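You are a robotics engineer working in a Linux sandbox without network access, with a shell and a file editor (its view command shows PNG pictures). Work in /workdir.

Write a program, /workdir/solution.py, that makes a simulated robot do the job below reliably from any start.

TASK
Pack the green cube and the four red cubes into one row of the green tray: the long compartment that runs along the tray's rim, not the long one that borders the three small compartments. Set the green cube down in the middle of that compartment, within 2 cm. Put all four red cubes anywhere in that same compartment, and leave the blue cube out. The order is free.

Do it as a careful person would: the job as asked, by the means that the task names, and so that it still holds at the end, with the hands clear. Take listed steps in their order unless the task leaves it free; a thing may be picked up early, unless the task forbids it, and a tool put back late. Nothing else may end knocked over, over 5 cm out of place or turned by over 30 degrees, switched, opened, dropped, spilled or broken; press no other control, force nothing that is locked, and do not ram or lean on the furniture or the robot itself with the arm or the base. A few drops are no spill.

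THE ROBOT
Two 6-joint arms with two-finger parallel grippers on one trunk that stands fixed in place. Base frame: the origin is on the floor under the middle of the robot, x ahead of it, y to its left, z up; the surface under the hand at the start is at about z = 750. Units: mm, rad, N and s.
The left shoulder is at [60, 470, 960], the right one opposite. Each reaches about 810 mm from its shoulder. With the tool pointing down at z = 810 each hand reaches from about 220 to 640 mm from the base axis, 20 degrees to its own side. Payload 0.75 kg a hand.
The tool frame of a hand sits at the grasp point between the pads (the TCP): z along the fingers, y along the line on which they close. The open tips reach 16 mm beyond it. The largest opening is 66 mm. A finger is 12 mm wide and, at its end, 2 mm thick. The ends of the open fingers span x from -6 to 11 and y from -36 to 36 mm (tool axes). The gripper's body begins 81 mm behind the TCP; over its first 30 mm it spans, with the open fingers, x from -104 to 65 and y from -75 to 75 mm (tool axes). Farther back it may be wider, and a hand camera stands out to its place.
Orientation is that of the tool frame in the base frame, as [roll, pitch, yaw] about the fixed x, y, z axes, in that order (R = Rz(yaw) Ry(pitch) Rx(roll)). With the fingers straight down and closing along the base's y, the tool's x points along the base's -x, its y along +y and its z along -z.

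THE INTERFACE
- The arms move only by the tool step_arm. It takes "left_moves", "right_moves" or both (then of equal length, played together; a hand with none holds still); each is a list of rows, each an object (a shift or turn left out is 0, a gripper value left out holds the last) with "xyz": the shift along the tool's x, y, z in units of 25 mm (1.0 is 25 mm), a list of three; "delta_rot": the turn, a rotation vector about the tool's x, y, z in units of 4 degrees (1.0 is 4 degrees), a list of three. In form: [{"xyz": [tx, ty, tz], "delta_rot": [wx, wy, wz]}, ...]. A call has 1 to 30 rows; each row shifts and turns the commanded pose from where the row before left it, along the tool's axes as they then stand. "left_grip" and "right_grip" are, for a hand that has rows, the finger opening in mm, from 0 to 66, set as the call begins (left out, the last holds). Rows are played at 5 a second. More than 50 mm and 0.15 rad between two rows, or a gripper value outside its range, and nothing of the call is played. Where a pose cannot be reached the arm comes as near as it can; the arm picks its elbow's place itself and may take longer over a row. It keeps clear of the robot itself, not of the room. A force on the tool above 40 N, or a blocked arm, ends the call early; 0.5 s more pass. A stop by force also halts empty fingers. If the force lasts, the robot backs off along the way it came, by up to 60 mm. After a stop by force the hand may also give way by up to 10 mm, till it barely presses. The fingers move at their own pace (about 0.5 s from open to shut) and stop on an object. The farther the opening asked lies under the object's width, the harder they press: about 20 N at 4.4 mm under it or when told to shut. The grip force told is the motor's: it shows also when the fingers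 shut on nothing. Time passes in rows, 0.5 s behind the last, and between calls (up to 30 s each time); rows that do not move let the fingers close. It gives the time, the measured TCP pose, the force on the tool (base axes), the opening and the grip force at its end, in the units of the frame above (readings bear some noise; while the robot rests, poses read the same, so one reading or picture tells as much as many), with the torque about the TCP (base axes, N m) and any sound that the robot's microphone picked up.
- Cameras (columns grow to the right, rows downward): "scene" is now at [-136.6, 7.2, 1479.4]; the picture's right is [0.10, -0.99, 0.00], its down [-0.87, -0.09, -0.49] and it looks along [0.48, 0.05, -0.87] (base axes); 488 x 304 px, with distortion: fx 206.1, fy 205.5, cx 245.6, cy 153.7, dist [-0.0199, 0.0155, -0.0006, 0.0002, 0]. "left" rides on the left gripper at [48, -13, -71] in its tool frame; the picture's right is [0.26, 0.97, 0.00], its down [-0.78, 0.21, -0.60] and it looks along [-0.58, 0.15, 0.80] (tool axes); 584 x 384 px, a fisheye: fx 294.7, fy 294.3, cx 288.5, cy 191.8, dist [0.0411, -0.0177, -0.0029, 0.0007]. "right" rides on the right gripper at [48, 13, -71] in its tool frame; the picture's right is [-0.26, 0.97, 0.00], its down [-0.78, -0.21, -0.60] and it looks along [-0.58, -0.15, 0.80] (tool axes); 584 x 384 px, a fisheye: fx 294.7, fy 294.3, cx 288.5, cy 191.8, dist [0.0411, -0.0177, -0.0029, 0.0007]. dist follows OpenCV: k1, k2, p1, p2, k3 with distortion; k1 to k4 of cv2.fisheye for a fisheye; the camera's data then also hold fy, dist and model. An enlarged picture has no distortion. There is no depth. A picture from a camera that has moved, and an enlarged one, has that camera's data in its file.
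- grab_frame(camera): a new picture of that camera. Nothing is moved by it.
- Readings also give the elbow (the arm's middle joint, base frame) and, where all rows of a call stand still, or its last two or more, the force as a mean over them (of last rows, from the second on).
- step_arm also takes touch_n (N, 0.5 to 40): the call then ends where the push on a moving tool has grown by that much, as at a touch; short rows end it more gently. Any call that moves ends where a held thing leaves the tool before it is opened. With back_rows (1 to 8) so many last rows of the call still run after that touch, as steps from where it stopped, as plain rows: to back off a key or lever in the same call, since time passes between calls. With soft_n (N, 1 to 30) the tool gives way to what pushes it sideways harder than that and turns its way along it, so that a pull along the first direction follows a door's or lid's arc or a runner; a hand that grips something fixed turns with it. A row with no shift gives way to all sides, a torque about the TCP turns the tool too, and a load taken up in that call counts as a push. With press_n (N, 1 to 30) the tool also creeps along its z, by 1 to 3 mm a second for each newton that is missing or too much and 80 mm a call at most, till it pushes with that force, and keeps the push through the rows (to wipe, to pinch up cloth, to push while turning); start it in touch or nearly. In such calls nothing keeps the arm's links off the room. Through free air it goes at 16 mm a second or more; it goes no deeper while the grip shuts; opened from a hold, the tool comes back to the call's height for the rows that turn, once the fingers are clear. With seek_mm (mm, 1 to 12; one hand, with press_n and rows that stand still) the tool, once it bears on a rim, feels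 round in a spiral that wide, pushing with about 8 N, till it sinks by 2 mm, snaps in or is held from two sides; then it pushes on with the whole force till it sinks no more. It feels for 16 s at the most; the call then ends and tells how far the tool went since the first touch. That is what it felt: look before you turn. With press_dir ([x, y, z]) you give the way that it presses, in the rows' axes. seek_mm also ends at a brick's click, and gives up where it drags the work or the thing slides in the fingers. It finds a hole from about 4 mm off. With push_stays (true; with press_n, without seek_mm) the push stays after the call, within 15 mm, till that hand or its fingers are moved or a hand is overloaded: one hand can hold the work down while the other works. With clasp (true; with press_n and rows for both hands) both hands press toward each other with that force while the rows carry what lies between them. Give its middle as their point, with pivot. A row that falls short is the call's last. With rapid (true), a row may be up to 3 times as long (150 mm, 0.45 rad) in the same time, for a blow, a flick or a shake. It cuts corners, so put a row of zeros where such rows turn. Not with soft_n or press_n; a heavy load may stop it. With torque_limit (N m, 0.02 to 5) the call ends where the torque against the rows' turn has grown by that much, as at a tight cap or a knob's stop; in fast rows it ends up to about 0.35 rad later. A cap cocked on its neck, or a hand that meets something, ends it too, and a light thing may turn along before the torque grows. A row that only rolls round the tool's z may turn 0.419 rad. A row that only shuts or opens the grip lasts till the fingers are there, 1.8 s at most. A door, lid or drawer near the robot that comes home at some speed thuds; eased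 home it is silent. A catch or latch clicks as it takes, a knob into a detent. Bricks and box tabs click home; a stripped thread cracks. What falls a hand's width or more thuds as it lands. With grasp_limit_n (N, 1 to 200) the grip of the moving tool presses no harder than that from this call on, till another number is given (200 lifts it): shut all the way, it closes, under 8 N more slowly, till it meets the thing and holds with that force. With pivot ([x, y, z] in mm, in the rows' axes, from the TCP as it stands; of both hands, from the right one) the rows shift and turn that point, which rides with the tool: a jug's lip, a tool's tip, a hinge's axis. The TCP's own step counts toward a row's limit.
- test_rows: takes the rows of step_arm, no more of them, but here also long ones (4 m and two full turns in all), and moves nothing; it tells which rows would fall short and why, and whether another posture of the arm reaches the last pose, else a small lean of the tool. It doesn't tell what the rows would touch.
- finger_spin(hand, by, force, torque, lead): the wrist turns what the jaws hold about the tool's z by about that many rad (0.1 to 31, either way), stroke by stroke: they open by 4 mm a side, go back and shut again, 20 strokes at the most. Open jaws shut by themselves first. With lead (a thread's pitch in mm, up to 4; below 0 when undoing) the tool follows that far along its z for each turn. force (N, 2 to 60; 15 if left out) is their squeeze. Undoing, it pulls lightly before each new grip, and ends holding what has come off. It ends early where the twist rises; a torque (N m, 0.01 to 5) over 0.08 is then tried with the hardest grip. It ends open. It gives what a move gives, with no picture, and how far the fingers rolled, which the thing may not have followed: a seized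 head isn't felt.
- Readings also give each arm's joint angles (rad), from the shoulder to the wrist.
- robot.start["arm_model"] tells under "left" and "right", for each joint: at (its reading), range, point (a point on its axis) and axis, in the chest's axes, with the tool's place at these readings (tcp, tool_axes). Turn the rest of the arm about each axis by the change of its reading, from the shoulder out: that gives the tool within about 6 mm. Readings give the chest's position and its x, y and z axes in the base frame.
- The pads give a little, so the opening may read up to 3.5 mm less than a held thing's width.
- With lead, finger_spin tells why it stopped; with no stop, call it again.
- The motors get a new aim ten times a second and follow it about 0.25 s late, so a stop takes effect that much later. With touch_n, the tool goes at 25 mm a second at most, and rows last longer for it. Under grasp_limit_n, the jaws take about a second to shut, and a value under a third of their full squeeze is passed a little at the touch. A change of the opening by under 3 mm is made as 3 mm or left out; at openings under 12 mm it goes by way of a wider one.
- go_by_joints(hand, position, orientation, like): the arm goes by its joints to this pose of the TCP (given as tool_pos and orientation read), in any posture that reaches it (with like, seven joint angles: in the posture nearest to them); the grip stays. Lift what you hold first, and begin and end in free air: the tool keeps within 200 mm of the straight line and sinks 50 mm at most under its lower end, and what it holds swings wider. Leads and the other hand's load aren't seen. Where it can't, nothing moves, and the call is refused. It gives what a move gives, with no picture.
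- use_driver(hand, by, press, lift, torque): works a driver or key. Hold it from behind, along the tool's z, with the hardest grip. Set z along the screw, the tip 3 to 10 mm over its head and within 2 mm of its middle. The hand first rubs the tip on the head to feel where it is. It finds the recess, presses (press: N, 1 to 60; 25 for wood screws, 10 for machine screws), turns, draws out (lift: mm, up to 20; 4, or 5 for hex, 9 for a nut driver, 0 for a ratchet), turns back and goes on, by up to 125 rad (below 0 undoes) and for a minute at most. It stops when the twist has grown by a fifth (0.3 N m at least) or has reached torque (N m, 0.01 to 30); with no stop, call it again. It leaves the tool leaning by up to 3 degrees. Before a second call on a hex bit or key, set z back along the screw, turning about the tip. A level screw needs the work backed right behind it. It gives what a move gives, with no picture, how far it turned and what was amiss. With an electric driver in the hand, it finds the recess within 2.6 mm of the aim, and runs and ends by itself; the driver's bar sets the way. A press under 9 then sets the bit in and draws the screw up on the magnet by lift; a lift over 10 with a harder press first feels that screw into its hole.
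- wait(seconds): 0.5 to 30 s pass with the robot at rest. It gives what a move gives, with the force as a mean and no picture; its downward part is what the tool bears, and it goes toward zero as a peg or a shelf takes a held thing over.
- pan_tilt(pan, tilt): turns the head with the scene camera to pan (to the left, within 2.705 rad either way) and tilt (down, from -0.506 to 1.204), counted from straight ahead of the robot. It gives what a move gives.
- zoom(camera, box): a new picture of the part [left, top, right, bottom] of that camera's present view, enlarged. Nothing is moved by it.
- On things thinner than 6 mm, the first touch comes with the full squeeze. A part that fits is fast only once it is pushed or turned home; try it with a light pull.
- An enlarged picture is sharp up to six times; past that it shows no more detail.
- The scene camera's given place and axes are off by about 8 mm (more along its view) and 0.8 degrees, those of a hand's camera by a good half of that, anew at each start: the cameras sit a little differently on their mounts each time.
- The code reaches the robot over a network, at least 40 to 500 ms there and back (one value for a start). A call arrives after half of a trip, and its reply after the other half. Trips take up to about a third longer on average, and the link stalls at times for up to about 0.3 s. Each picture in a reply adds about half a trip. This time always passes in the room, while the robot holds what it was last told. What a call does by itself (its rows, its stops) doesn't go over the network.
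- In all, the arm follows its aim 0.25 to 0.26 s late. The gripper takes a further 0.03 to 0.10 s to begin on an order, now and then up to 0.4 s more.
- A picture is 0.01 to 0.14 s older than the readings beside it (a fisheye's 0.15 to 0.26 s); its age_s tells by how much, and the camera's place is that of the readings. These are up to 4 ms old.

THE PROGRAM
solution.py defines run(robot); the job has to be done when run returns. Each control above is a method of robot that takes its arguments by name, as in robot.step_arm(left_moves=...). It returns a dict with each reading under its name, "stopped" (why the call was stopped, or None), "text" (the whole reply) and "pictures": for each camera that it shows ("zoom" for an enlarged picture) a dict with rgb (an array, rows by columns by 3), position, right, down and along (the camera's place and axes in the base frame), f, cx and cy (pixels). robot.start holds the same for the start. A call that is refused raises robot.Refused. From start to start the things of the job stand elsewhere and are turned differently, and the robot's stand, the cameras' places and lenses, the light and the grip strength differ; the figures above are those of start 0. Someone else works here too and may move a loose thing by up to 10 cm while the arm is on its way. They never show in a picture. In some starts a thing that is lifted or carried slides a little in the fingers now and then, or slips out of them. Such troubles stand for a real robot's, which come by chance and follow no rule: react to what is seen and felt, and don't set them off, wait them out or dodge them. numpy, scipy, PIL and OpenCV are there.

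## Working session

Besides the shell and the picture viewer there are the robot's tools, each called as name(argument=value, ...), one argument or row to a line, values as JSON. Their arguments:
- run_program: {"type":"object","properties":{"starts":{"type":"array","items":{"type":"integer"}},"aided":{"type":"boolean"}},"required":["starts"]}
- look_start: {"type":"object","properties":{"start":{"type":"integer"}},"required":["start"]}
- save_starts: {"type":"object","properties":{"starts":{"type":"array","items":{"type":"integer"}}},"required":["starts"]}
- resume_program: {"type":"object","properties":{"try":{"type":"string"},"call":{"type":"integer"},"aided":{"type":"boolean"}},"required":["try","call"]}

Start 0 reads:
clock: 0.0
left_tool_pos: [340.4, 302.8, 1071.8]
left_orientation: [3.134, -0.007, 3.141]
left_wrist_force: [-0.1, 0.5, -1.0]
left_moment: [-0.01, -0.07, 0.02]
left_grip_width: 66.0
left_grip_force: 0.0
left_joint angles: [0.539, -0.103, 0.0, 1.649, -0.002, 1.604, 0.538]
left_elbow: [83.9, 455.1, 1265.2]
right_tool_pos: [351.6, -42.2, 1023.5]
right_orientation: [-3.127, -0.008, -3.14]
right_wrist_force: [1.0, 0.0, 0.5]
right_moment: [0.01, 0.02, 0.0]
right_grip_width: 66.0
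right_grip_force: 0.2
right_joint angles: [0.972, 0.637, 0.0, 0.742, 0.0, 1.78, 0.97]
right_elbow: [187.0, -283.0, 1165.9]
chest position: [-0.2, -0.0, 960.1]
chest axes: [[1.0, 0.0, 0.0], [0.0, 1.0, 0.0], [0.0, 0.0, 1.0]]
head pan, tilt: [0.103, 1.063]
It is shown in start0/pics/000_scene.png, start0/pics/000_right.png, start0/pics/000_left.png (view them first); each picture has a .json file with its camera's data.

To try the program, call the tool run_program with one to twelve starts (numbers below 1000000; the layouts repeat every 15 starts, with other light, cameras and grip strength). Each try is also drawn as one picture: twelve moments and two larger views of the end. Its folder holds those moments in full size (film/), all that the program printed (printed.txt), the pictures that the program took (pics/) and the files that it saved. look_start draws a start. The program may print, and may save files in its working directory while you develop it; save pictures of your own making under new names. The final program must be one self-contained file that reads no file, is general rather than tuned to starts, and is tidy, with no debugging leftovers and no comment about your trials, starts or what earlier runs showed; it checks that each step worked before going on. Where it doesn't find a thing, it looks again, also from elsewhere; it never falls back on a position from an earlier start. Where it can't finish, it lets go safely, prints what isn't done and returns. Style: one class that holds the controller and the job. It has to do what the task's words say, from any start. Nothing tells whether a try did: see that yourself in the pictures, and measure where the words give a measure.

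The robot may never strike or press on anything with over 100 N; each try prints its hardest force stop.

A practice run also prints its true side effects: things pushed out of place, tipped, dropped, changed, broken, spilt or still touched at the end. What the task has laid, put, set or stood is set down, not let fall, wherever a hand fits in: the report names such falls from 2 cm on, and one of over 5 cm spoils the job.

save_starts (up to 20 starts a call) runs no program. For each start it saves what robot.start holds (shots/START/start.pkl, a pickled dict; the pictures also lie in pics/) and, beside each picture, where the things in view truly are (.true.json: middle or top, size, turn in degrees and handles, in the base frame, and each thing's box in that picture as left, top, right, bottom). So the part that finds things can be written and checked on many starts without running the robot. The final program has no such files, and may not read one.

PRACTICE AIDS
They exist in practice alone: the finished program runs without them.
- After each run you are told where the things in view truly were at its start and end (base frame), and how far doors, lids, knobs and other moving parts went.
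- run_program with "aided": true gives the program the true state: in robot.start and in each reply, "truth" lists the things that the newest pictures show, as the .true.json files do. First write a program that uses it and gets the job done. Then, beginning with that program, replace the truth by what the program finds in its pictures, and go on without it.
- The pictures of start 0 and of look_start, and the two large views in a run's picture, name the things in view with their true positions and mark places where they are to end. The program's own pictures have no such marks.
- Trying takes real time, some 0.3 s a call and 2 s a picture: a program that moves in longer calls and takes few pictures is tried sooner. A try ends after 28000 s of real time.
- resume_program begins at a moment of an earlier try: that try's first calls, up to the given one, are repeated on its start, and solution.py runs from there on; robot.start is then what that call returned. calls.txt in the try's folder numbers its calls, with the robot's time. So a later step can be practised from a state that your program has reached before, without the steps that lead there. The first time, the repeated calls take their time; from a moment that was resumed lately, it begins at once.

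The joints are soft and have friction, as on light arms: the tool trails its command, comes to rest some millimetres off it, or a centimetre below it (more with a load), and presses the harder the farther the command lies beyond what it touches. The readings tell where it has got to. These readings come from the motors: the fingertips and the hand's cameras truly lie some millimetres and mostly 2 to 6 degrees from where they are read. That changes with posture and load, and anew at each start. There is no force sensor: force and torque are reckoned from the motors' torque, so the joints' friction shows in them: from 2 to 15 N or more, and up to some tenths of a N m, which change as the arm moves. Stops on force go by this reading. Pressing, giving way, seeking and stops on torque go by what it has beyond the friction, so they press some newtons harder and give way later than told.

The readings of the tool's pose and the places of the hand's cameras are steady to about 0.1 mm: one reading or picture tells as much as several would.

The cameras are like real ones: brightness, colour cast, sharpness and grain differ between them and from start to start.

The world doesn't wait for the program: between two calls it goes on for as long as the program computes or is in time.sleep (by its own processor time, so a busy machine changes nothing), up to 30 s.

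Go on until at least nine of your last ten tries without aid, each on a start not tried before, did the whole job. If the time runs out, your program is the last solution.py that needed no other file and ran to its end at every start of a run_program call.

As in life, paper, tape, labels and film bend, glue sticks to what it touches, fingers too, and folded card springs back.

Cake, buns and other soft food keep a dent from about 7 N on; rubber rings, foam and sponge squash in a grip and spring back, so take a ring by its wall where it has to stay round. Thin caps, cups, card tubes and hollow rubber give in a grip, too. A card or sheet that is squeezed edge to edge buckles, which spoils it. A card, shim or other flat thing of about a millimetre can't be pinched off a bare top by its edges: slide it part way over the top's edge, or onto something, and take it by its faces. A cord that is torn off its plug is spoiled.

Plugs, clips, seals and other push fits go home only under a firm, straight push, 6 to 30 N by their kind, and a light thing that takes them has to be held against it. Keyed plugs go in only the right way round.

```bash
cd /workdir; ls -laR . | head -50; cat start0/pics/*.json; nproc; python3 -c "import cv2, scipy, numpy, sys; print(cv2.__version__, scipy.__version__, numpy.__version__, sys.version)"
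```

```text
.:
total 16
drwxr-xr-x  4 agent agent 4096 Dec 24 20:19 .
drwxr-xr-x 22 root  root  4096 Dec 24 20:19 ..
drwxr-xr-x  2 agent agent 4096 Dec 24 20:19 pics
drwxr-xr-x  3 agent agent 4096 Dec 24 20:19 start0

./pics:
total 8
drwxr-xr-x 2 agent agent 4096 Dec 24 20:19 .
drwxr-xr-x 4 agent agent 4096 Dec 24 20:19 ..

./start0:
total 12
drwxr-xr-x 3 agent agent 4096 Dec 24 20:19 .
drwxr-xr-x 4 agent agent 4096 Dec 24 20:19 ..
drwxr-xr-x 2 agent agent 4096 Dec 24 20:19 pics

./start0/pics:
total 804
drwxr-xr-x 2 agent agent   4096 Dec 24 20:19 .
drwxr-xr-x 3 agent agent   4096 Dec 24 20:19 ..
-rw-r--r-- 1 agent agent    271 Jan  1  1970 000_left.json
-rw-r--r-- 1 agent agent 315698 Jan  1  1970 000_left.png
-rw-r--r-- 1 agent agent    274 Jan  1  1970 000_right.json
-rw-r--r-- 1 agent agent 275726 Jan  1  1970 000_right.png
-rw-r--r-- 1 agent agent    273 Jan  1  1970 000_scene.json
-rw-r--r-- 1 agent agent 201215 Jan  1  1970 000_scene.png
{"position": [292.6, 289.8, 1143.1], "right": [-0.256, 0.9666, 0.0078], "down": [0.7794, 0.2016, 0.5932], "along": [0.5719, 0.1581, -0.805], "f": 294.7, "cx": 288.5, "cy": 191.8, "fy": 294.3, "dist": [0.0411, -0.0177, -0.0029, 0.0007], "model": "fisheye", "age_s": 0.218}{"position": [304.3, -29.1, 1094.7], "right": [0.2541, 0.9671, -0.0148], "down": [0.7805, -0.196, 0.5936], "along": [0.5712, -0.1624, -0.8046], "f": 294.7, "cx": 288.5, "cy": 191.8, "fy": 294.3, "dist": [0.0411, -0.0177, -0.0029, 0.0007], "model": "fisheye", "age_s": 0.198}{"position": [-136.6, 7.2, 1479.4], "right": [0.1019, -0.9948, 0.0], "down": [-0.8691, -0.0891, -0.4865], "along": [0.484, 0.0496, -0.8737], "f": 206.1, "cx": 245.6, "cy": 153.7, "fy": 205.5, "dist": [-0.0199, 0.0155, -0.0006, 0.0002, 0], "model": "radial", "age_s": 0.132}2
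4.12.0 1.16.1 2.3.5 3.13.15 (main, Aug  5 2026, 12:25:43) [GCC 15.3.0]
```

View /workdir/start0/pics/000_scene.png

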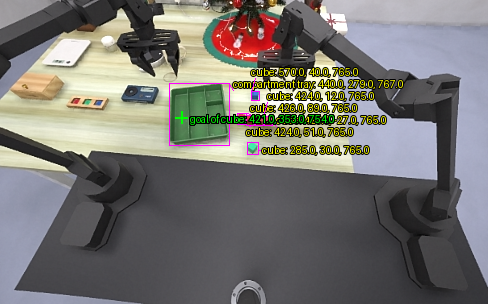

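View /workdir/start0/pics/000_right.png

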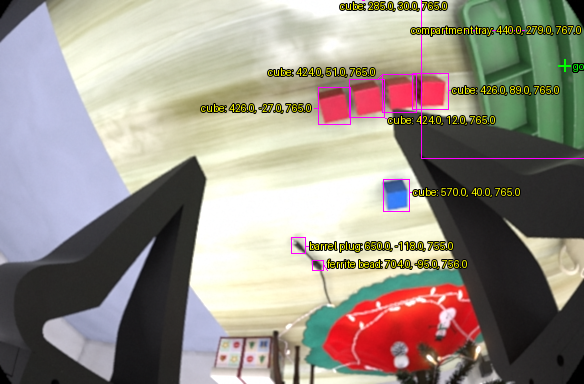

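View /workdir/start0/pics/000_left.png

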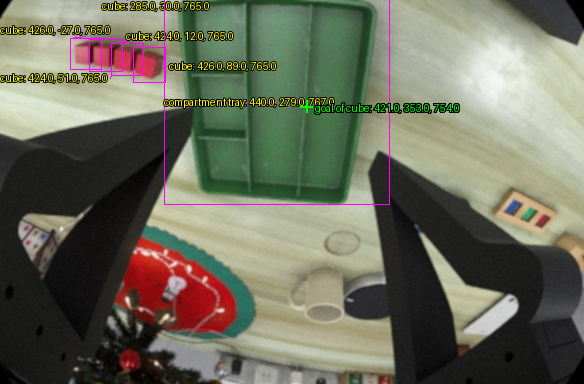

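save_starts(
  starts=[0,1,2,3,4,5,6,7,8,9,10,11,12,13,14],
)

```text
shots/0: start.pkl, pics/000_scene.true.json, pics/000_right.true.json, pics/000_left.true.json
shots/1: start.pkl, pics/000_scene.true.json, pics/000_right.true.json, pics/000_left.true.json
shots/2: start.pkl, pics/000_scene.true.json, pics/000_right.true.json, pics/000_left.true.json
shots/3: start.pkl, pics/000_scene.true.json, pics/000_right.true.json, pics/000_left.true.json
shots/4: start.pkl, pics/000_scene.true.json, pics/000_right.true.json, pics/000_left.true.json
shots/5: start.pkl, pics/000_scene.true.json, pics/000_right.true.json, pics/000_left.true.json
shots/6: start.pkl, pics/000_scene.true.json, pics/000_right.true.json, pics/000_left.true.json
shots/7: start.pkl, pics/000_scene.true.json, pics/000_right.true.json, pics/000_left.true.json
shots/8: start.pkl, pics/000_scene.true.json, pics/000_right.true.json, pics/000_left.true.json
shots/9: start.pkl, pics/000_scene.true.json, pics/000_right.true.json, pics/000_left.true.json
shots/10: start.pkl, pics/000_scene.true.json, pics/000_right.true.json, pics/000_left.true.json
shots/11: start.pkl, pics/000_scene.true.json, pics/000_right.true.json, pics/000_left.true.json
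shots/12: start.pkl, pics/000_scene.true.json, pics/000_right.true.json, pics/000_left.true.json
shots/13: start.pkl, pics/000_scene.true.json, pics/000_right.true.json, pics/000_left.true.json
shots/14: start.pkl, pics/000_scene.true.json, pics/000_right.true.json, pics/000_left.true.json
```

look_start(
  start=1,
)

```text
clock: 0.0
left_tool_pos: [387.0, 157.9, 970.7]
left_orientation: [3.135, -0.009, 3.14]
left_wrist_force: [0.5, 0.4, -0.5]
left_moment: [0.0, 0.03, 0.0]
left_grip_width: 66.0
left_grip_force: 0.1
left_joint angles: [0.761, 0.349, 0.0, 1.393, 0.002, 1.412, 0.759]
left_elbow: [174.9, 361.0, 1221.8]
right_tool_pos: [319.5, -153.0, 1030.2]
right_orientation: [-3.133, -0.004, -3.141]
right_wrist_force: [0.4, 0.8, -0.9]
right_moment: [-0.02, 0.0, 0.01]
right_grip_width: 66.0
right_grip_force: 0.1
right_joint angles: [0.887, 0.18, 0.0, 1.442, -0.002, 1.531, 0.885]
right_elbow: [130.9, -382.9, 1245.1]
chest position: [-0.1, 0.0, 959.8]
chest axes: [[1.0, -0.0002, 0.0], [0.0002, 1.0, 0.0], [0.0, 0.0, 1.0]]
head pan, tilt: [0.11, 0.827]
pictures: runs/002_start1/pics/000_scene.png, runs/002_start1/pics/000_right.png, runs/002_start1/pics/000_left.png
```

```bash
cd /workdir; cat shots/0/pics/000_scene.true.json; echo; python3 -c "
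import pickle, numpy as np
s=pickle.load(open('shots/0/start.pkl','rb'))
for k,v in s.items():
    if k=='pictures':
        for c,p in v.items(): print(c,{a:(b.shape if a=='rgb' else b) for a,b in p.items()})
    else: print(repr(k),repr(v))
"
python3 -c "
import cv2, numpy as np
ims=[cv2.imread(f'shots/{i}/pics/000_scene.png') for i in range(15)]
ims.append(ims[0]*0)
cv2.imwrite('pics/all_scene.png', np.vstack([np.hstack(ims[4*r:4*r+4]) for r in range(4)]))
"
```

```text
{"time_s": 0.0, "things": [{"name": "cube", "centre": [285.0, 30.0, 765.0], "size": [30.0, 30.0, 30.0], "yaw": 57.0, "tilt": 0, "foot_top_z": [750.0, 780.0], "box": [247, 142, 258, 154]}, {"name": "tray's long outer compartment", "top": [421.0, 353.0, 754.0], "size": [272.0, 58.0], "yaw": 15.0}, {"name": "cube", "centre": [426.0, 89.0, 765.0], "size": [30.0, 30.0, 30.0], "yaw": -96.0, "tilt": 0, "foot_top_z": [750.0, 780.0], "box": [237, 113, 246, 124]}, {"name": "cube", "centre": [424.0, 51.0, 765.0], "size": [30.0, 30.0, 30.0], "yaw": -90.0, "tilt": 0, "foot_top_z": [750.0, 780.0], "box": [246, 115, 254, 125]}, {"name": "cube", "centre": [424.0, 12.0, 765.0], "size": [30.0, 30.0, 30.0], "yaw": -88.0, "tilt": 0, "foot_top_z": [750.0, 780.0], "box": [255, 116, 263, 125]}, {"name": "cube", "centre": [426.0, -27.0, 765.0], "size": [30.0, 30.0, 30.0], "yaw": -87.0, "tilt": 0, "foot_top_z": [750.0, 780.0], "box": [264, 116, 272, 125]}, {"name": "compartment tray", "centre": [440.0, 279.0, 767.0], "size": [300.0, 240.0, 35.0], "yaw": 15.0, "tilt": 0, "foot_top_z": [750.0, 785.0], "box": [169, 83, 229, 145]}, {"name": "cube", "centre": [570.0, 40.0, 765.0], "size": [30.0, 30.0, 30.0], "yaw": -90.0, "tilt": 0, "foot_top_z": [750.0, 780.0], "box": [251, 91, 259, 100]}, {"name": "barrel plug", "centre": [650.0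, -118.0, 755.0], "size": [9.0, 9.0, 32.0], "yaw": 108.0, "tilt": 90, "foot_top_z": [750.0, 759.0]}, {"name": "ferrite bead", "centre": [704.0, -95.0, 756.0], "size": [12.0, 12.0, 18.0], "yaw": 110.0, "tilt": 90, "foot_top_z": [750.0, 762.0]}]}
'stopped' None
'text' 'clock: 0.0\nleft_tool_pos: [340.4, 302.8, 1071.8]\nleft_orientation: [3.134, -0.007, 3.141]\nleft_wrist_force: [-0.1, 0.5, -1.0]\nleft_moment: [-0.01, -0.07, 0.02]\nleft_grip_width: 66.0\nleft_grip_force: 0.0\nleft_joint angles: [0.539, -0.103, 0.0, 1.649, -0.002, 1.604, 0.538]\nleft_elbow: [83.9, 455.1, 1265.2]\nright_tool_pos: [351.6, -42.2, 1023.5]\nright_orientation: [-3.127, -0.008, -3.14]\nright_wrist_force: [1.0, 0.0, 0.5]\nright_moment: [0.01, 0.02, 0.0]\nright_grip_width: 66.0\nright_grip_force: 0.2\nright_joint angles: [0.972, 0.637, 0.0, 0.742, 0.0, 1.78, 0.97]\nright_elbow: [187.0, -283.0, 1165.9]\nchest position: [-0.2, -0.0, 960.1]\nchest axes: [[1.0, 0.0, 0.0], [0.0, 1.0, 0.0], [0.0, 0.0, 1.0]]\nhead pan, tilt: [0.103, 1.063]'
'clock' 0.0
'left_tool_pos' [340.4, 302.8, 1071.8]
'left_orientation' [3.134, -0.007, 3.141]
'left_wrist_force' [-0.1, 0.5, -1.0]
'left_moment' [-0.01, -0.07, 0.02]
'left_grip_width' 66.0
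'left_grip_force' 0.0
'left_joint angles' [0.539, -0.103, 0.0, 1.649, -0.002, 1.604, 0.538]
'left_elbow' [83.9, 455.1, 1265.2]
'right_tool_pos' [351.6, -42.2, 1023.5]
'right_orientation' [-3.127, -0.008, -3.14]
'right_wrist_force' [1.0, 0.0, 0.5]
'right_moment' [0.01, 0.02, 0.0]
'right_grip_width' 66.0
'right_grip_force' 0.2
'right_joint angles' [0.972, 0.637, 0.0, 0.742, 0.0, 1.78, 0.97]
'right_elbow' [187.0, -283.0, 1165.9]
'chest position' [-0.2, -0.0, 960.1]
'chest axes' [[1.0, 0.0, 0.0], [0.0, 1.0, 0.0], [0.0, 0.0, 1.0]]
'head pan, tilt' [0.103, 1.063]
scene {'position': array([-136.6,    7.2, 1479.4]), 'right': array([ 0.1019, -0.9948,  0.    ]), 'down': array([-0.8691, -0.0891, -0.4865]), 'along': array([ 0.484 ,  0.0496, -0.8737]), 'f': 206.1, 'cx': 245.6, 'cy': 153.7, 'fy': 205.5, 'dist': array([-0.0199,  0.0155, -0.0006,  0.0002,  0.    ]), 'model': 'radial', 'age_s': 0.132, 'rgb': (304, 488, 3)}
right {'position': array([ 304.3,  -29.1, 1094.7]), 'right': array([ 0.2541,  0.9671, -0.0148]), 'down': array([ 0.7805, -0.196 ,  0.5936]), 'along': array([ 0.5712, -0.1624, -0.8046]), 'f': 294.7, 'cx': 288.5, 'cy': 191.8, 'fy': 294.3, 'dist': array([ 0.0411, -0.0177, -0.0029,  0.0007]), 'model': 'fisheye', 'age_s': 0.198, 'rgb': (384, 584, 3)}
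left {'position': array([ 292.6,  289.8, 1143.1]), 'right': array([-0.256 ,  0.9666,  0.0078]), 'down': array([0.7794, 0.2016, 0.5932]), 'along': array([ 0.5719,  0.1581, -0.805 ]), 'f': 294.7, 'cx': 288.5, 'cy': 191.8, 'fy': 294.3, 'dist': array([ 0.0411, -0.0177, -0.0029,  0.0007]), 'model': 'fisheye', 'age_s': 0.218, 'rgb': (384, 584, 3)}
'arm_model' {'left': {'at': [0.53913, -0.1028, 0.0, 1.64986, -0.00209, 1.60466, 0.53826], 'range': [[-3.05433, 3.05433], [-1.81514, 1.22173], [0.0, 0.0], [0.03491, 3.10669], [-3.05433, 3.05433], [-1.8326, 2.19911], [-3.05433, 3.05433]], 'point': [[60.0, 470.0, -48.1], [60.0, 470.0, 0.0], [60.0, 470.0, 0.0], [84.4, 455.4, 304.5], [256.0, 352.7, 309.3], [341.8, 301.4, 311.7], [341.0, 302.1, 206.9]], 'axis': [[0.0, 0.0, -1.0], [0.5134, 0.8581, 0.0], [0.0, 0.0, 0.0], [0.5134, 0.8581, 0.0], [-0.8579, 0.5133, -0.0237], [0.5134, 0.8582, 0.0021], [0.0076, -0.0069, 0.9999]], 'slides': [False, False, False, False, False, False, False], 'tcp': [340.3, 302.8, 111.9], 'tool_axes': [[-1.0, 0.0001, 0.0068], [0.0002, 1.0, 0.0069], [-0.0068, 0.0069, -1.0]]}, 'right': {'at': [0.97267, 0.63705, 0.0, 0.74107, 0.0, 1.77954, 0.9704], 'range': [[-3.05433, 3.05433], [-1.81514, 1.22173], [0.0, 0.0], [0.03491, 3.10669], [-3.05433, 3.05433], [-1.8326, 2.19911], [-3.05433, 3.05433]], 'point': [[60.0, -470.0, -48.0], [60.0, -470.0, 0.0], [60.0, -470.0, 0.0], [187.4, -283.0, 205.7], [297.9, -120.7, 244.0], [353.2, -39.6, 263.2], [352.3, -41.0, 158.4]], 'axis': [[0.0, 0.0, 1.0], [-0.8264, 0.563, 0.0], [0.0, 0.0, 0.0], [-0.8264, 0.563, 0.0], [0.5526, 0.8112, 0.1914], [-0.8264, 0.563, 0.0], [-0.009, -0.0133, -0.9999]], 'slides': [False, False, False, False, False, False, False], 'tcp': [351.5, -42.3, 63.4], 'tool_axes': [[-1.0, -0.0016, 0.0083], [-0.0017, 0.9999, -0.0133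], [-0.0083, -0.0133, -0.9999]]}}
```

View /workdir/pics/all_scene.png

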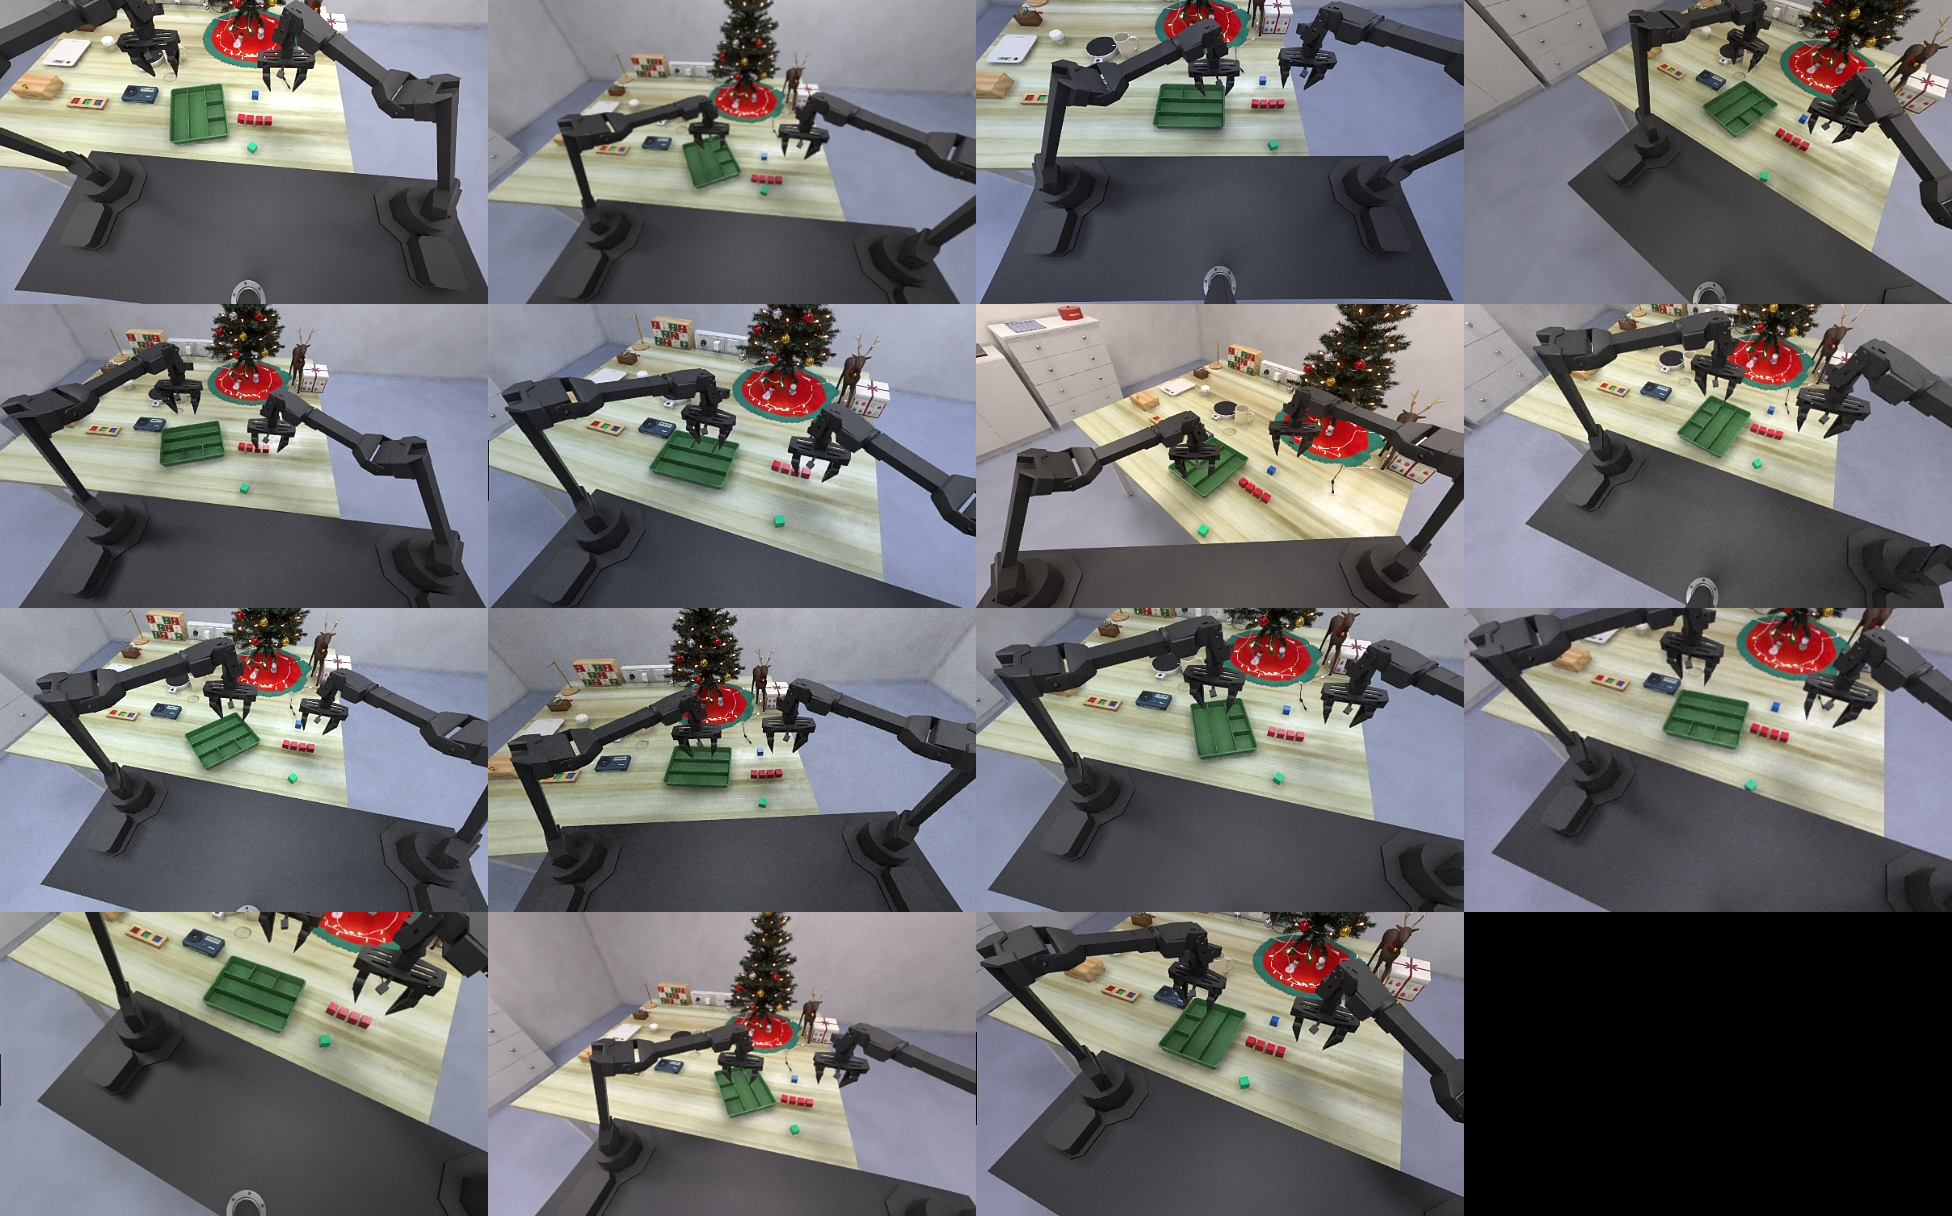

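```bash
cd /workdir; python3 -c "
import pickle, numpy as np, json
for i in range(15):
    s=pickle.load(open(f'shots/{i}/start.pkl','rb'))
    th={}
    for c in ['scene','left','right']:
        for t in json.load(open(f'shots/{i}/pics/000_{c}.true.json'))['things']:
            th[(t['name'],tuple(t.get('centre',t.get('top'))))]=t
    p=s['pictures']['scene']
    print('==',i,'L',s['left_tool_pos'],'R',s['right_tool_pos'],'cam',p['position'],p['f'],s['head pan, tilt'], s['chest position'], s['pictures']['left']['f'], s['pictures']['left']['rgb'].shape)
    for k,t in th.items():
        print('    ',k,t['size'],t['yaw'])
"
```

```text
== 0 L [340.4, 302.8, 1071.8] R [351.6, -42.2, 1023.5] cam [-136.6    7.2 1479.4] 206.1 [0.103, 1.063] [-0.2, -0.0, 960.1] 294.7 (384, 584, 3)
     ('cube', (285.0, 30.0, 765.0)) [30.0, 30.0, 30.0] 57.0
     ("tray's long outer compartment", (421.0, 353.0, 754.0)) [272.0, 58.0] 15.0
     ('cube', (426.0, 89.0, 765.0)) [30.0, 30.0, 30.0] -96.0
     ('cube', (424.0, 51.0, 765.0)) [30.0, 30.0, 30.0] -90.0
     ('cube', (424.0, 12.0, 765.0)) [30.0, 30.0, 30.0] -88.0
     ('cube', (426.0, -27.0, 765.0)) [30.0, 30.0, 30.0] -87.0
     ('compartment tray', (440.0, 279.0, 767.0)) [300.0, 240.0, 35.0] 15.0
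     ('cube', (570.0, 40.0, 765.0)) [30.0, 30.0, 30.0] -90.0
     ('barrel plug', (650.0, -118.0, 755.0)) [9.0, 9.0, 32.0] 108.0
     ('ferrite bead', (704.0, -95.0, 756.0)) [12.0, 12.0, 18.0] 110.0
== 1 L [387.0, 157.9, 970.7] R [319.5, -153.0, 1030.2] cam [-121.1    9.5 1497.9] 186.1 [0.11, 0.827] [-0.1, 0.0, 959.8] 294.7 (384, 584, 3)
     ('cube', (320.0, -79.0, 765.0)) [30.0, 30.0, 30.0] 162.0
     ("tray's long outer compartment", (447.0, 270.0, 754.0)) [272.0, 58.0] 27.0
     ('cube', (386.0, -31.0, 765.0)) [30.0, 30.0, 30.0] -96.0
     ('cube', (385.0, -69.0, 765.0)) [30.0, 30.0, 30.0] -90.0
     ('cube', (384.0, -108.0, 765.0)) [30.0, 30.0, 30.0] -88.0
     ('cube', (387.0, -147.0, 765.0)) [30.0, 30.0, 30.0] -87.0
     ('compartment tray', (482.0, 202.0, 767.0)) [300.0, 240.0, 35.0] 27.0
     ('cube', (531.0, -80.0, 765.0)) [30.0, 30.0, 30.0] -90.0
== 2 L [353.5, 16.0, 968.7] R [343.0, -239.9, 1015.4] cam [-1.3920e+02 -1.3000e+00  1.4768e+03] 199.0 [-0.021, 1.1] [-0.3, 0.0, 959.8] 294.7 (384, 584, 3)
     ('cube', (260.0, -216.0, 765.0)) [30.0, 30.0, 30.0] -71.0
     ("tray's long outer compartment", (381.0, 128.0, 754.0)) [272.0, 58.0] 89.0
     ('cube', (476.0, -161.0, 765.0)) [30.0, 30.0, 30.0] -96.0
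     ('cube', (474.0, -199.0, 765.0)) [30.0, 30.0, 30.0] -90.0
     ('cube', (474.0, -239.0, 765.0)) [30.0, 30.0, 30.0] -88.0
     ('cube', (476.0, -277.0, 765.0)) [30.0, 30.0, 30.0] -87.0
     ('compartment tray', (458.0, 126.0, 767.0)) [300.0, 240.0, 35.0] 89.0
     ('cube', (620.0, -211.0, 765.0)) [30.0, 30.0, 30.0] -90.0
     ('barrel plug', (700.0, -118.0, 755.0)) [9.0, 9.0, 32.0] 108.0
== 3 L [467.0, 351.0, 1016.5] R [352.9, -21.6, 996.2] cam [-148.5   43.7 1481.6] 196.6 [0.642, 1.031] [0.1, 0.2, 960.0] 294.7 (384, 584, 3)
     ('cube', (239.0, 62.0, 765.0)) [30.0, 30.0, 30.0] 110.0
     ("tray's long outer compartment", (515.0, 413.0, 754.0)) [272.0, 58.0] -12.0
     ('cube', (476.0, 107.0, 765.0)) [30.0, 30.0, 30.0] -96.0
     ('cube', (474.0, 68.0, 765.0)) [30.0, 30.0, 30.0] -90.0
     ('cube', (474.0, 29.0, 765.0)) [30.0, 30.0, 30.0] -88.0
     ('cube', (476.0, -10.0, 765.0)) [30.0, 30.0, 30.0] -87.0
     ('compartment tray', (498.0, 338.0, 767.0)) [300.0, 240.0, 35.0] -12.0Traceback (most recent call last):
  File "<string>", line 12, in <module>
    print('    ',k,t['size'],t['yaw'])
                   ~^^^^^^^^
KeyError: 'size'
```

```bash
cd /workdir; python3 -c "
import cv2, numpy as np
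for c in ['left','right']:
    ims=[cv2.imread(f'shots/{i}/pics/000_{c}.png') for i in range(12)]
    cv2.imwrite(f'pics/all_{c}.png', np.vstack([np.hstack(ims[3*r:3*r+3]) for r in range(4)]))
"
```

```text
(no output)
```

View /workdir/pics/all_left.png

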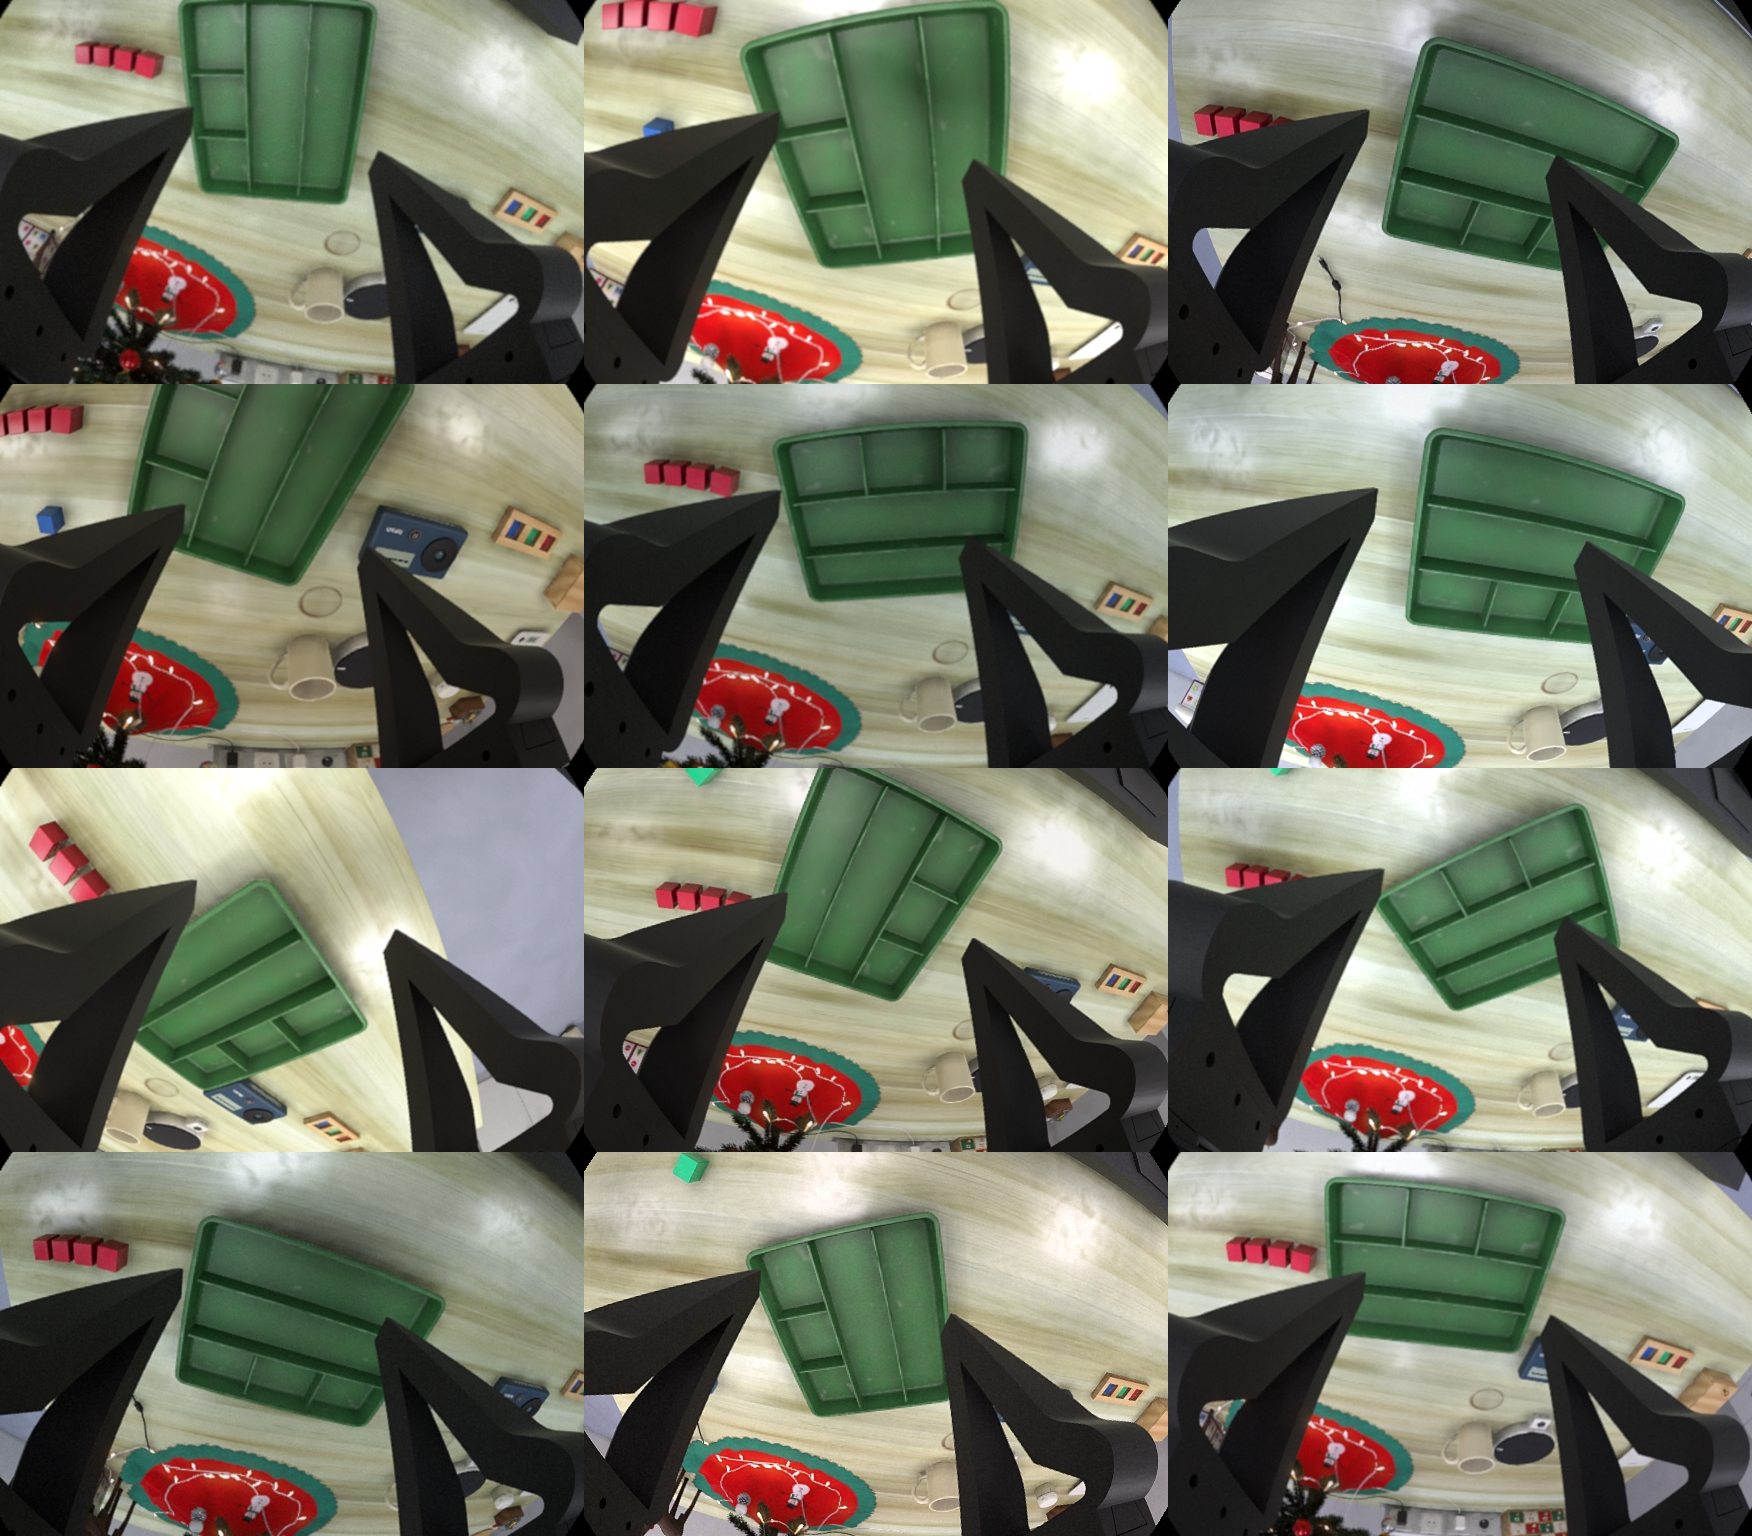

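```bash
cd /workdir; python3 -c "
import pickle, numpy as np, json
np.set_printoptions(suppress=True, precision=1)
for i in range(15):
    s=pickle.load(open(f'shots/{i}/start.pkl','rb'))
    th={}
    for c in ['scene','left','right']:
        for t in json.load(open(f'shots/{i}/pics/000_{c}.true.json'))['things']:
            th[(t['name'],tuple(t.get('centre',t.get('top',[]))))]=t
    p=s['pictures']['scene']
    print('==',i,'L',s['left_tool_pos'],'R',s['right_tool_pos'],'cam',p['position'],p['f'],s['head pan, tilt'],[ (s['pictures'][c]['f'],s['pictures'][c]['cx'],s['pictures'][c]['cy']) for c in ['left','right']])
    print('    cubes',[(int(k[1][0]),int(k[1][1]),int(t['yaw'])) for k,t in th.items() if k[0]=='cube'])
    print('    ',[(k[0][:12],k[1],t.get('yaw')) for k,t in th.items() if k[0]!='cube'])
"
```

```text
== 0 L [340.4, 302.8, 1071.8] R [351.6, -42.2, 1023.5] cam [-136.6    7.2 1479.4] 206.1 [0.103, 1.063] [(294.7, 288.5, 191.8), (294.7, 288.5, 191.8)]
    cubes [(285, 30, 57), (426, 89, -96), (424, 51, -90), (424, 12, -88), (426, -27, -87), (570, 40, -90)]
     [("tray's long ", (421.0, 353.0, 754.0), 15.0), ('compartment ', (440.0, 279.0, 767.0), 15.0), ('barrel plug', (650.0, -118.0, 755.0), 108.0), ('ferrite bead', (704.0, -95.0, 756.0), 110.0)]
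== 1 L [387.0, 157.9, 970.7] R [319.5, -153.0, 1030.2] cam [-121.1    9.5 1497.9] 186.1 [0.11, 0.827] [(294.7, 288.5, 191.8), (294.7, 288.5, 191.8)]
    cubes [(320, -79, 162), (386, -31, -96), (385, -69, -90), (384, -108, -88), (387, -147, -87), (531, -80, -90)]
     [("tray's long ", (447.0, 270.0, 754.0), 27.0), ('compartment ', (482.0, 202.0, 767.0), 27.0)]
== 2 L [353.5, 16.0, 968.7] R [343.0, -239.9, 1015.4] cam [-139.2   -1.3 1476.8] 199.0 [-0.021, 1.1] [(294.7, 288.5, 191.8), (294.7, 288.5, 191.8)]
    cubes [(260, -216, -71), (476, -161, -96), (474, -199, -90), (474, -239, -88), (476, -277, -87), (620, -211, -90)]
     [("tray's long ", (381.0, 128.0, 754.0), 89.0), ('compartment ', (458.0, 126.0, 767.0), 89.0), ('barrel plug', (700.0, -118.0, 755.0), 108.0)]
== 3 L [467.0, 351.0, 1016.5] R [352.9, -21.6, 996.2] cam [-148.5   43.7 1481.6] 196.6 [0.642, 1.031] [(294.7, 288.5, 191.8), (294.7, 288.5, 191.8)]
    cubes [(239, 62, 110), (476, 107, -96), (474, 68, -90), (474, 29, -88), (476, -10, -87), (620, 57, -90)]
     [("tray's long ", (515.0, 413.0, 754.0), -12.0), ('compartment ', (498.0, 338.0, 767.0), -12.0), ('read key', (558.0, 562.0, 776.0), None), ('colour reade', (580.0, 580.0, 765.0), -90.0), ('barrel plug', (700.0, -118.0, 755.0), 108.0)]
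== 4 L [430.1, 295.0, 1045.3] R [353.4, -12.0, 968.6] cam [-124.6   10.3 1493.1] 200.8 [0.124, 0.885] [(294.7, 288.5, 191.8), (294.7, 288.5, 191.8)]
    cubes [(295, 68, 160), (526, 111, -96), (524, 72, -90), (524, 33, -88), (526, -6, -87), (670, 61, -90)]
     [("tray's long ", (592.0, 383.0, 754.0), -70.0), ('compartment ', (520.0, 357.0, 767.0), -70.0)]
== 5 L [358.9, 263.0, 992.6] R [351.8, -35.2, 968.8] cam [-126.4   29.3 1497. ] 246.3 [0.347, 0.84] [(294.7, 288.5, 191.8), (294.7, 288.5, 191.8)]
    cubes [(298, 9, 29), (532, 69, -96), (530, 31, -90), (530, -8, -88), (533, -47, -87), (677, 20, -90)]
     [("tray's long ", (386.0, 378.0, 754.0), 92.0), ('compartment ', (463.0, 381.0, 767.0), 92.0), ('barrel plug', (700.0, -68.0, 755.0), 108.0)]
== 6 L [350.5, 45.0, 968.8] R [401.8, -250.3, 1008.0] cam [-118.9   -5.1 1500.7] 219.0 [-0.058, 0.796] [(294.7, 288.5, 191.8), (294.7, 288.5, 191.8)]
    cubes [(256, 37, 147), (470, -133, -141), (441, -158, -135), (414, -186, -132), (387, -215, -132), (537, -269, -135)]
     [("tray's long ", (525.0, -41.0, 754.0), 135.0), ('compartment ', (579.0, 13.0, 767.0), 135.0), ('barrel plug', (411.0, -508.0, 755.0), 63.0), ('ferrite bead', (467.0, -530.0, 756.0), 65.0), ('bauble', (744.0, -465.0, 1032.0), -146.0), ('bauble', (733.0, -506.0, 1110.0), -137.0)]
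== 7 L [313.4, 165.6, 1056.6] R [261.9, -124.2, 1074.0] cam [-140.8   27.1 1480.1] 190.2 [0.389, 1.052] [(294.7, 288.5, 191.8), (294.7, 288.5, 191.8)]
    cubes [(294, -41, 48), (479, 19, -96), (477, -19, -90), (477, -58, -88), (480, -97, -87)]
     [("tray's long ", (410.0, 122.0, 754.0), 170.0), ('compartment ', (424.0, 198.0, 767.0), 170.0)]
== 8 L [316.2, 160.5, 1057.6] R [400.1, -121.0, 969.0] cam [-132.7   15.6 1484.6] 190.4 [0.208, 0.991] [(294.7, 288.5, 191.8), (294.7, 288.5, 191.8)]
    cubes [(296, -87, 52), (476, -41, -96), (474, -79, -90), (474, -119, -88), (476, -157, -87), (620, -91, -90)]
     [("tray's long ", (495.0, 317.0, 754.0), -46.0), ('compartment ', (440.0, 264.0, 767.0), -46.0), ('barrel plug', (700.0, -68.0, 755.0), 108.0), ('ferrite bead', (754.0, -45.0, 756.0), 110.0)]
== 9 L [339.9, 98.8, 1016.5] R [313.5, -164.6, 1052.0] cam [-122.1   -3.4 1495.9] 197.1 [-0.04, 0.852] [(294.7, 288.5, 191.8), (294.7, 288.5, 191.8)]
    cubes [(274, -130, 74), (426, -110, -96), (424, -148, -90), (424, -187, -88), (426, -226, -87), (570, -159, -90)]
     [("tray's long ", (411.0, 153.0, 754.0), 85.0), ('compartment ', (487.0, 146.0, 767.0), 85.0)]
== 10 L [318.1, 156.1, 1045.7] R [372.1, -191.3, 1014.8] cam [-132.7   18.7 1485.4] 222.6 [0.246, 0.981] [(294.7, 288.5, 191.8), (294.7, 288.5, 191.8)]
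    cubes [(295, -82, -116), (515, -31, -96), (513, -69, -90), (513, -108, -88), (516, -147, -87), (659, -80, -90)]
     [("tray's long ", (456.0, 249.0, 754.0), 24.0), ('compartment ', (487.0, 179.0, 767.0), 24.0), ('barrel plug', (700.0, -168.0, 755.0), 108.0)]
== 11 L [331.1, 256.3, 1068.7] R [339.6, -99.3, 1041.3] cam [-137.5   26.2 1482.9] 238.6 [0.361, 1.014] [(294.7, 288.5, 191.8), (294.7, 288.5, 191.8)]
    cubes [(230, 19, 154), (476, 72, -96), (474, 34, -90), (474, -6, -88), (476, -44, -87), (620, 22, -90)]
     [("tray's long ", (532.0, 272.0, 754.0), -84.0), ('compartment ', (456.0, 264.0, 767.0), -84.0), ('read key', (558.0, 512.0, 776.0), None)]
== 12 L [366.4, 202.0, 1037.7] R [285.8, -48.1, 1042.9] cam [-149.4   29.8 1474.3] 249.3 [0.478, 1.138] [(294.7, 288.5, 191.8), (294.7, 288.5, 191.8)]
    cubes [(330, -3, -61), (463, 19, -96), (461, -19, -90), (461, -58, -88), (464, -97, -87), (607, -30, -90)]
     [("tray's long ", (319.0, 279.0, 754.0), 93.0), ('compartment ', (396.0, 283.0, 767.0), 93.0)]
== 13 L [337.4, 107.5, 1004.6] R [366.5, -202.1, 1033.0] cam [-118.9   20.3 1504.6] 185.9 [0.227, 0.752] [(294.7, 288.5, 191.8), (294.7, 288.5, 191.8)]
    cubes [(320, -132, 121), (476, -86, -96), (474, -124, -90), (474, -163, -88), (476, -202, -87), (620, -135, -90)]
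     [("tray's long ", (537.0, 57.0, 754.0), -150.0), ('compartment ', (499.0, 124.0, 767.0), -150.0), ('barrel plug', (700.0, -118.0, 755.0), 108.0)]
== 14 L [344.4, 320.4, 1002.4] R [353.6, -13.6, 999.3] cam [-135.8   33.3 1487.6] 248.4 [0.436, 0.953] [(294.7, 288.5, 191.8), (294.7, 288.5, 191.8)]
    cubes [(297, 137, 39), (476, 180, -96), (474, 142, -90), (474, 102, -88), (476, 64, -87), (620, 131, -90)]
     [("tray's long ", (450.0, 284.0, 754.0), 180.0), ('compartment ', (450.0, 361.0, 767.0), 180.0), ('read key', (558.0, 562.0, 776.0), None), ('colour reade', (580.0, 580.0, 765.0), -90.0), ('barrel plug', (700.0, -118.0, 755.0), 108.0)]
```

```bash
mkdir -p /workdir/dev; cd /workdir; cat > solution.py <<'EOF'
import numpy as np, pickle, time
from scipy.spatial.transform import Rotation as Rot
def run(robot):
    log=[]
    def rec(tag,r):
        log.append((tag,r))
        print('##',tag, 'stopped',r.get('stopped'), {k:(v['rgb'].shape) for k,v in r.get('pictures',{}).items()})
        print('   ',r.get('clock'),r.get('left_tool_pos'),r.get('left_orientation'),r.get('left_wrist_force'),r.get('left_joint angles'),r.get('left_grip_width'))
        return r
    r=robot.start
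    print([k for k in r])
    r=rec('still',robot.step_arm(left_moves=[{"xyz":[0,0,0]}]))
    print(r['text'])
    r=rec('still',robot.step_arm(left_moves=[{"xyz":[0,0,0]}]))
    r=rec('fwd',robot.step_arm(left_moves=[{"xyz":[-1,0,0]}]*2))
    r=rec('wait',robot.wait(seconds=0.5))
    r=rec('back',robot.step_arm(left_moves=[{"xyz":[1,0,0]}]*2))
    r=rec('wait',robot.wait(seconds=0.5))
    for k in range(6):
        r=rec('small',robot.step_arm(left_moves=[{"xyz":[0,0.08,0]}]))
    r=rec('down',robot.step_arm(left_moves=[{"xyz":[0,0,1]}]*4))
    r=rec('grab',robot.grab_frame(camera='left'))
    print(r['text'])
    r=rec('zoom',robot.zoom(camera='left',box=[150,60,450,260]))
    print(r['text']); print({k:v for k,v in r['pictures']['zoom'].items() if k!='rgb'})
    r=rec('zoom',robot.zoom(camera='left',box=[150,80,230,160]))
    print({k:v for k,v in r['pictures']['zoom'].items() if k!='rgb'})
    r=rec('zoom',robot.zoom(camera='scene',box=[150,70,300,170]))
    print({k:v for k,v in r['pictures']['zoom'].items() if k!='rgb'})
    r=robot.test_rows(left_moves=[{"xyz":[-20,0,0]}])
    print(r)
    r=rec('goj',robot.go_by_joints(hand='left',position=[400,280,950],orientation=[np.pi,0,np.pi]))
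    print(r['text'])
    r=rec('still',robot.step_arm(left_moves=[{"xyz":[0,0,0]}]))
    r=rec('pan',robot.pan_tilt(pan=0.2,tilt=0.9))
    print(r['text'])
    pickle.dump(log,open('log.pkl','wb'))
EOF
```

```text
(no output)
```

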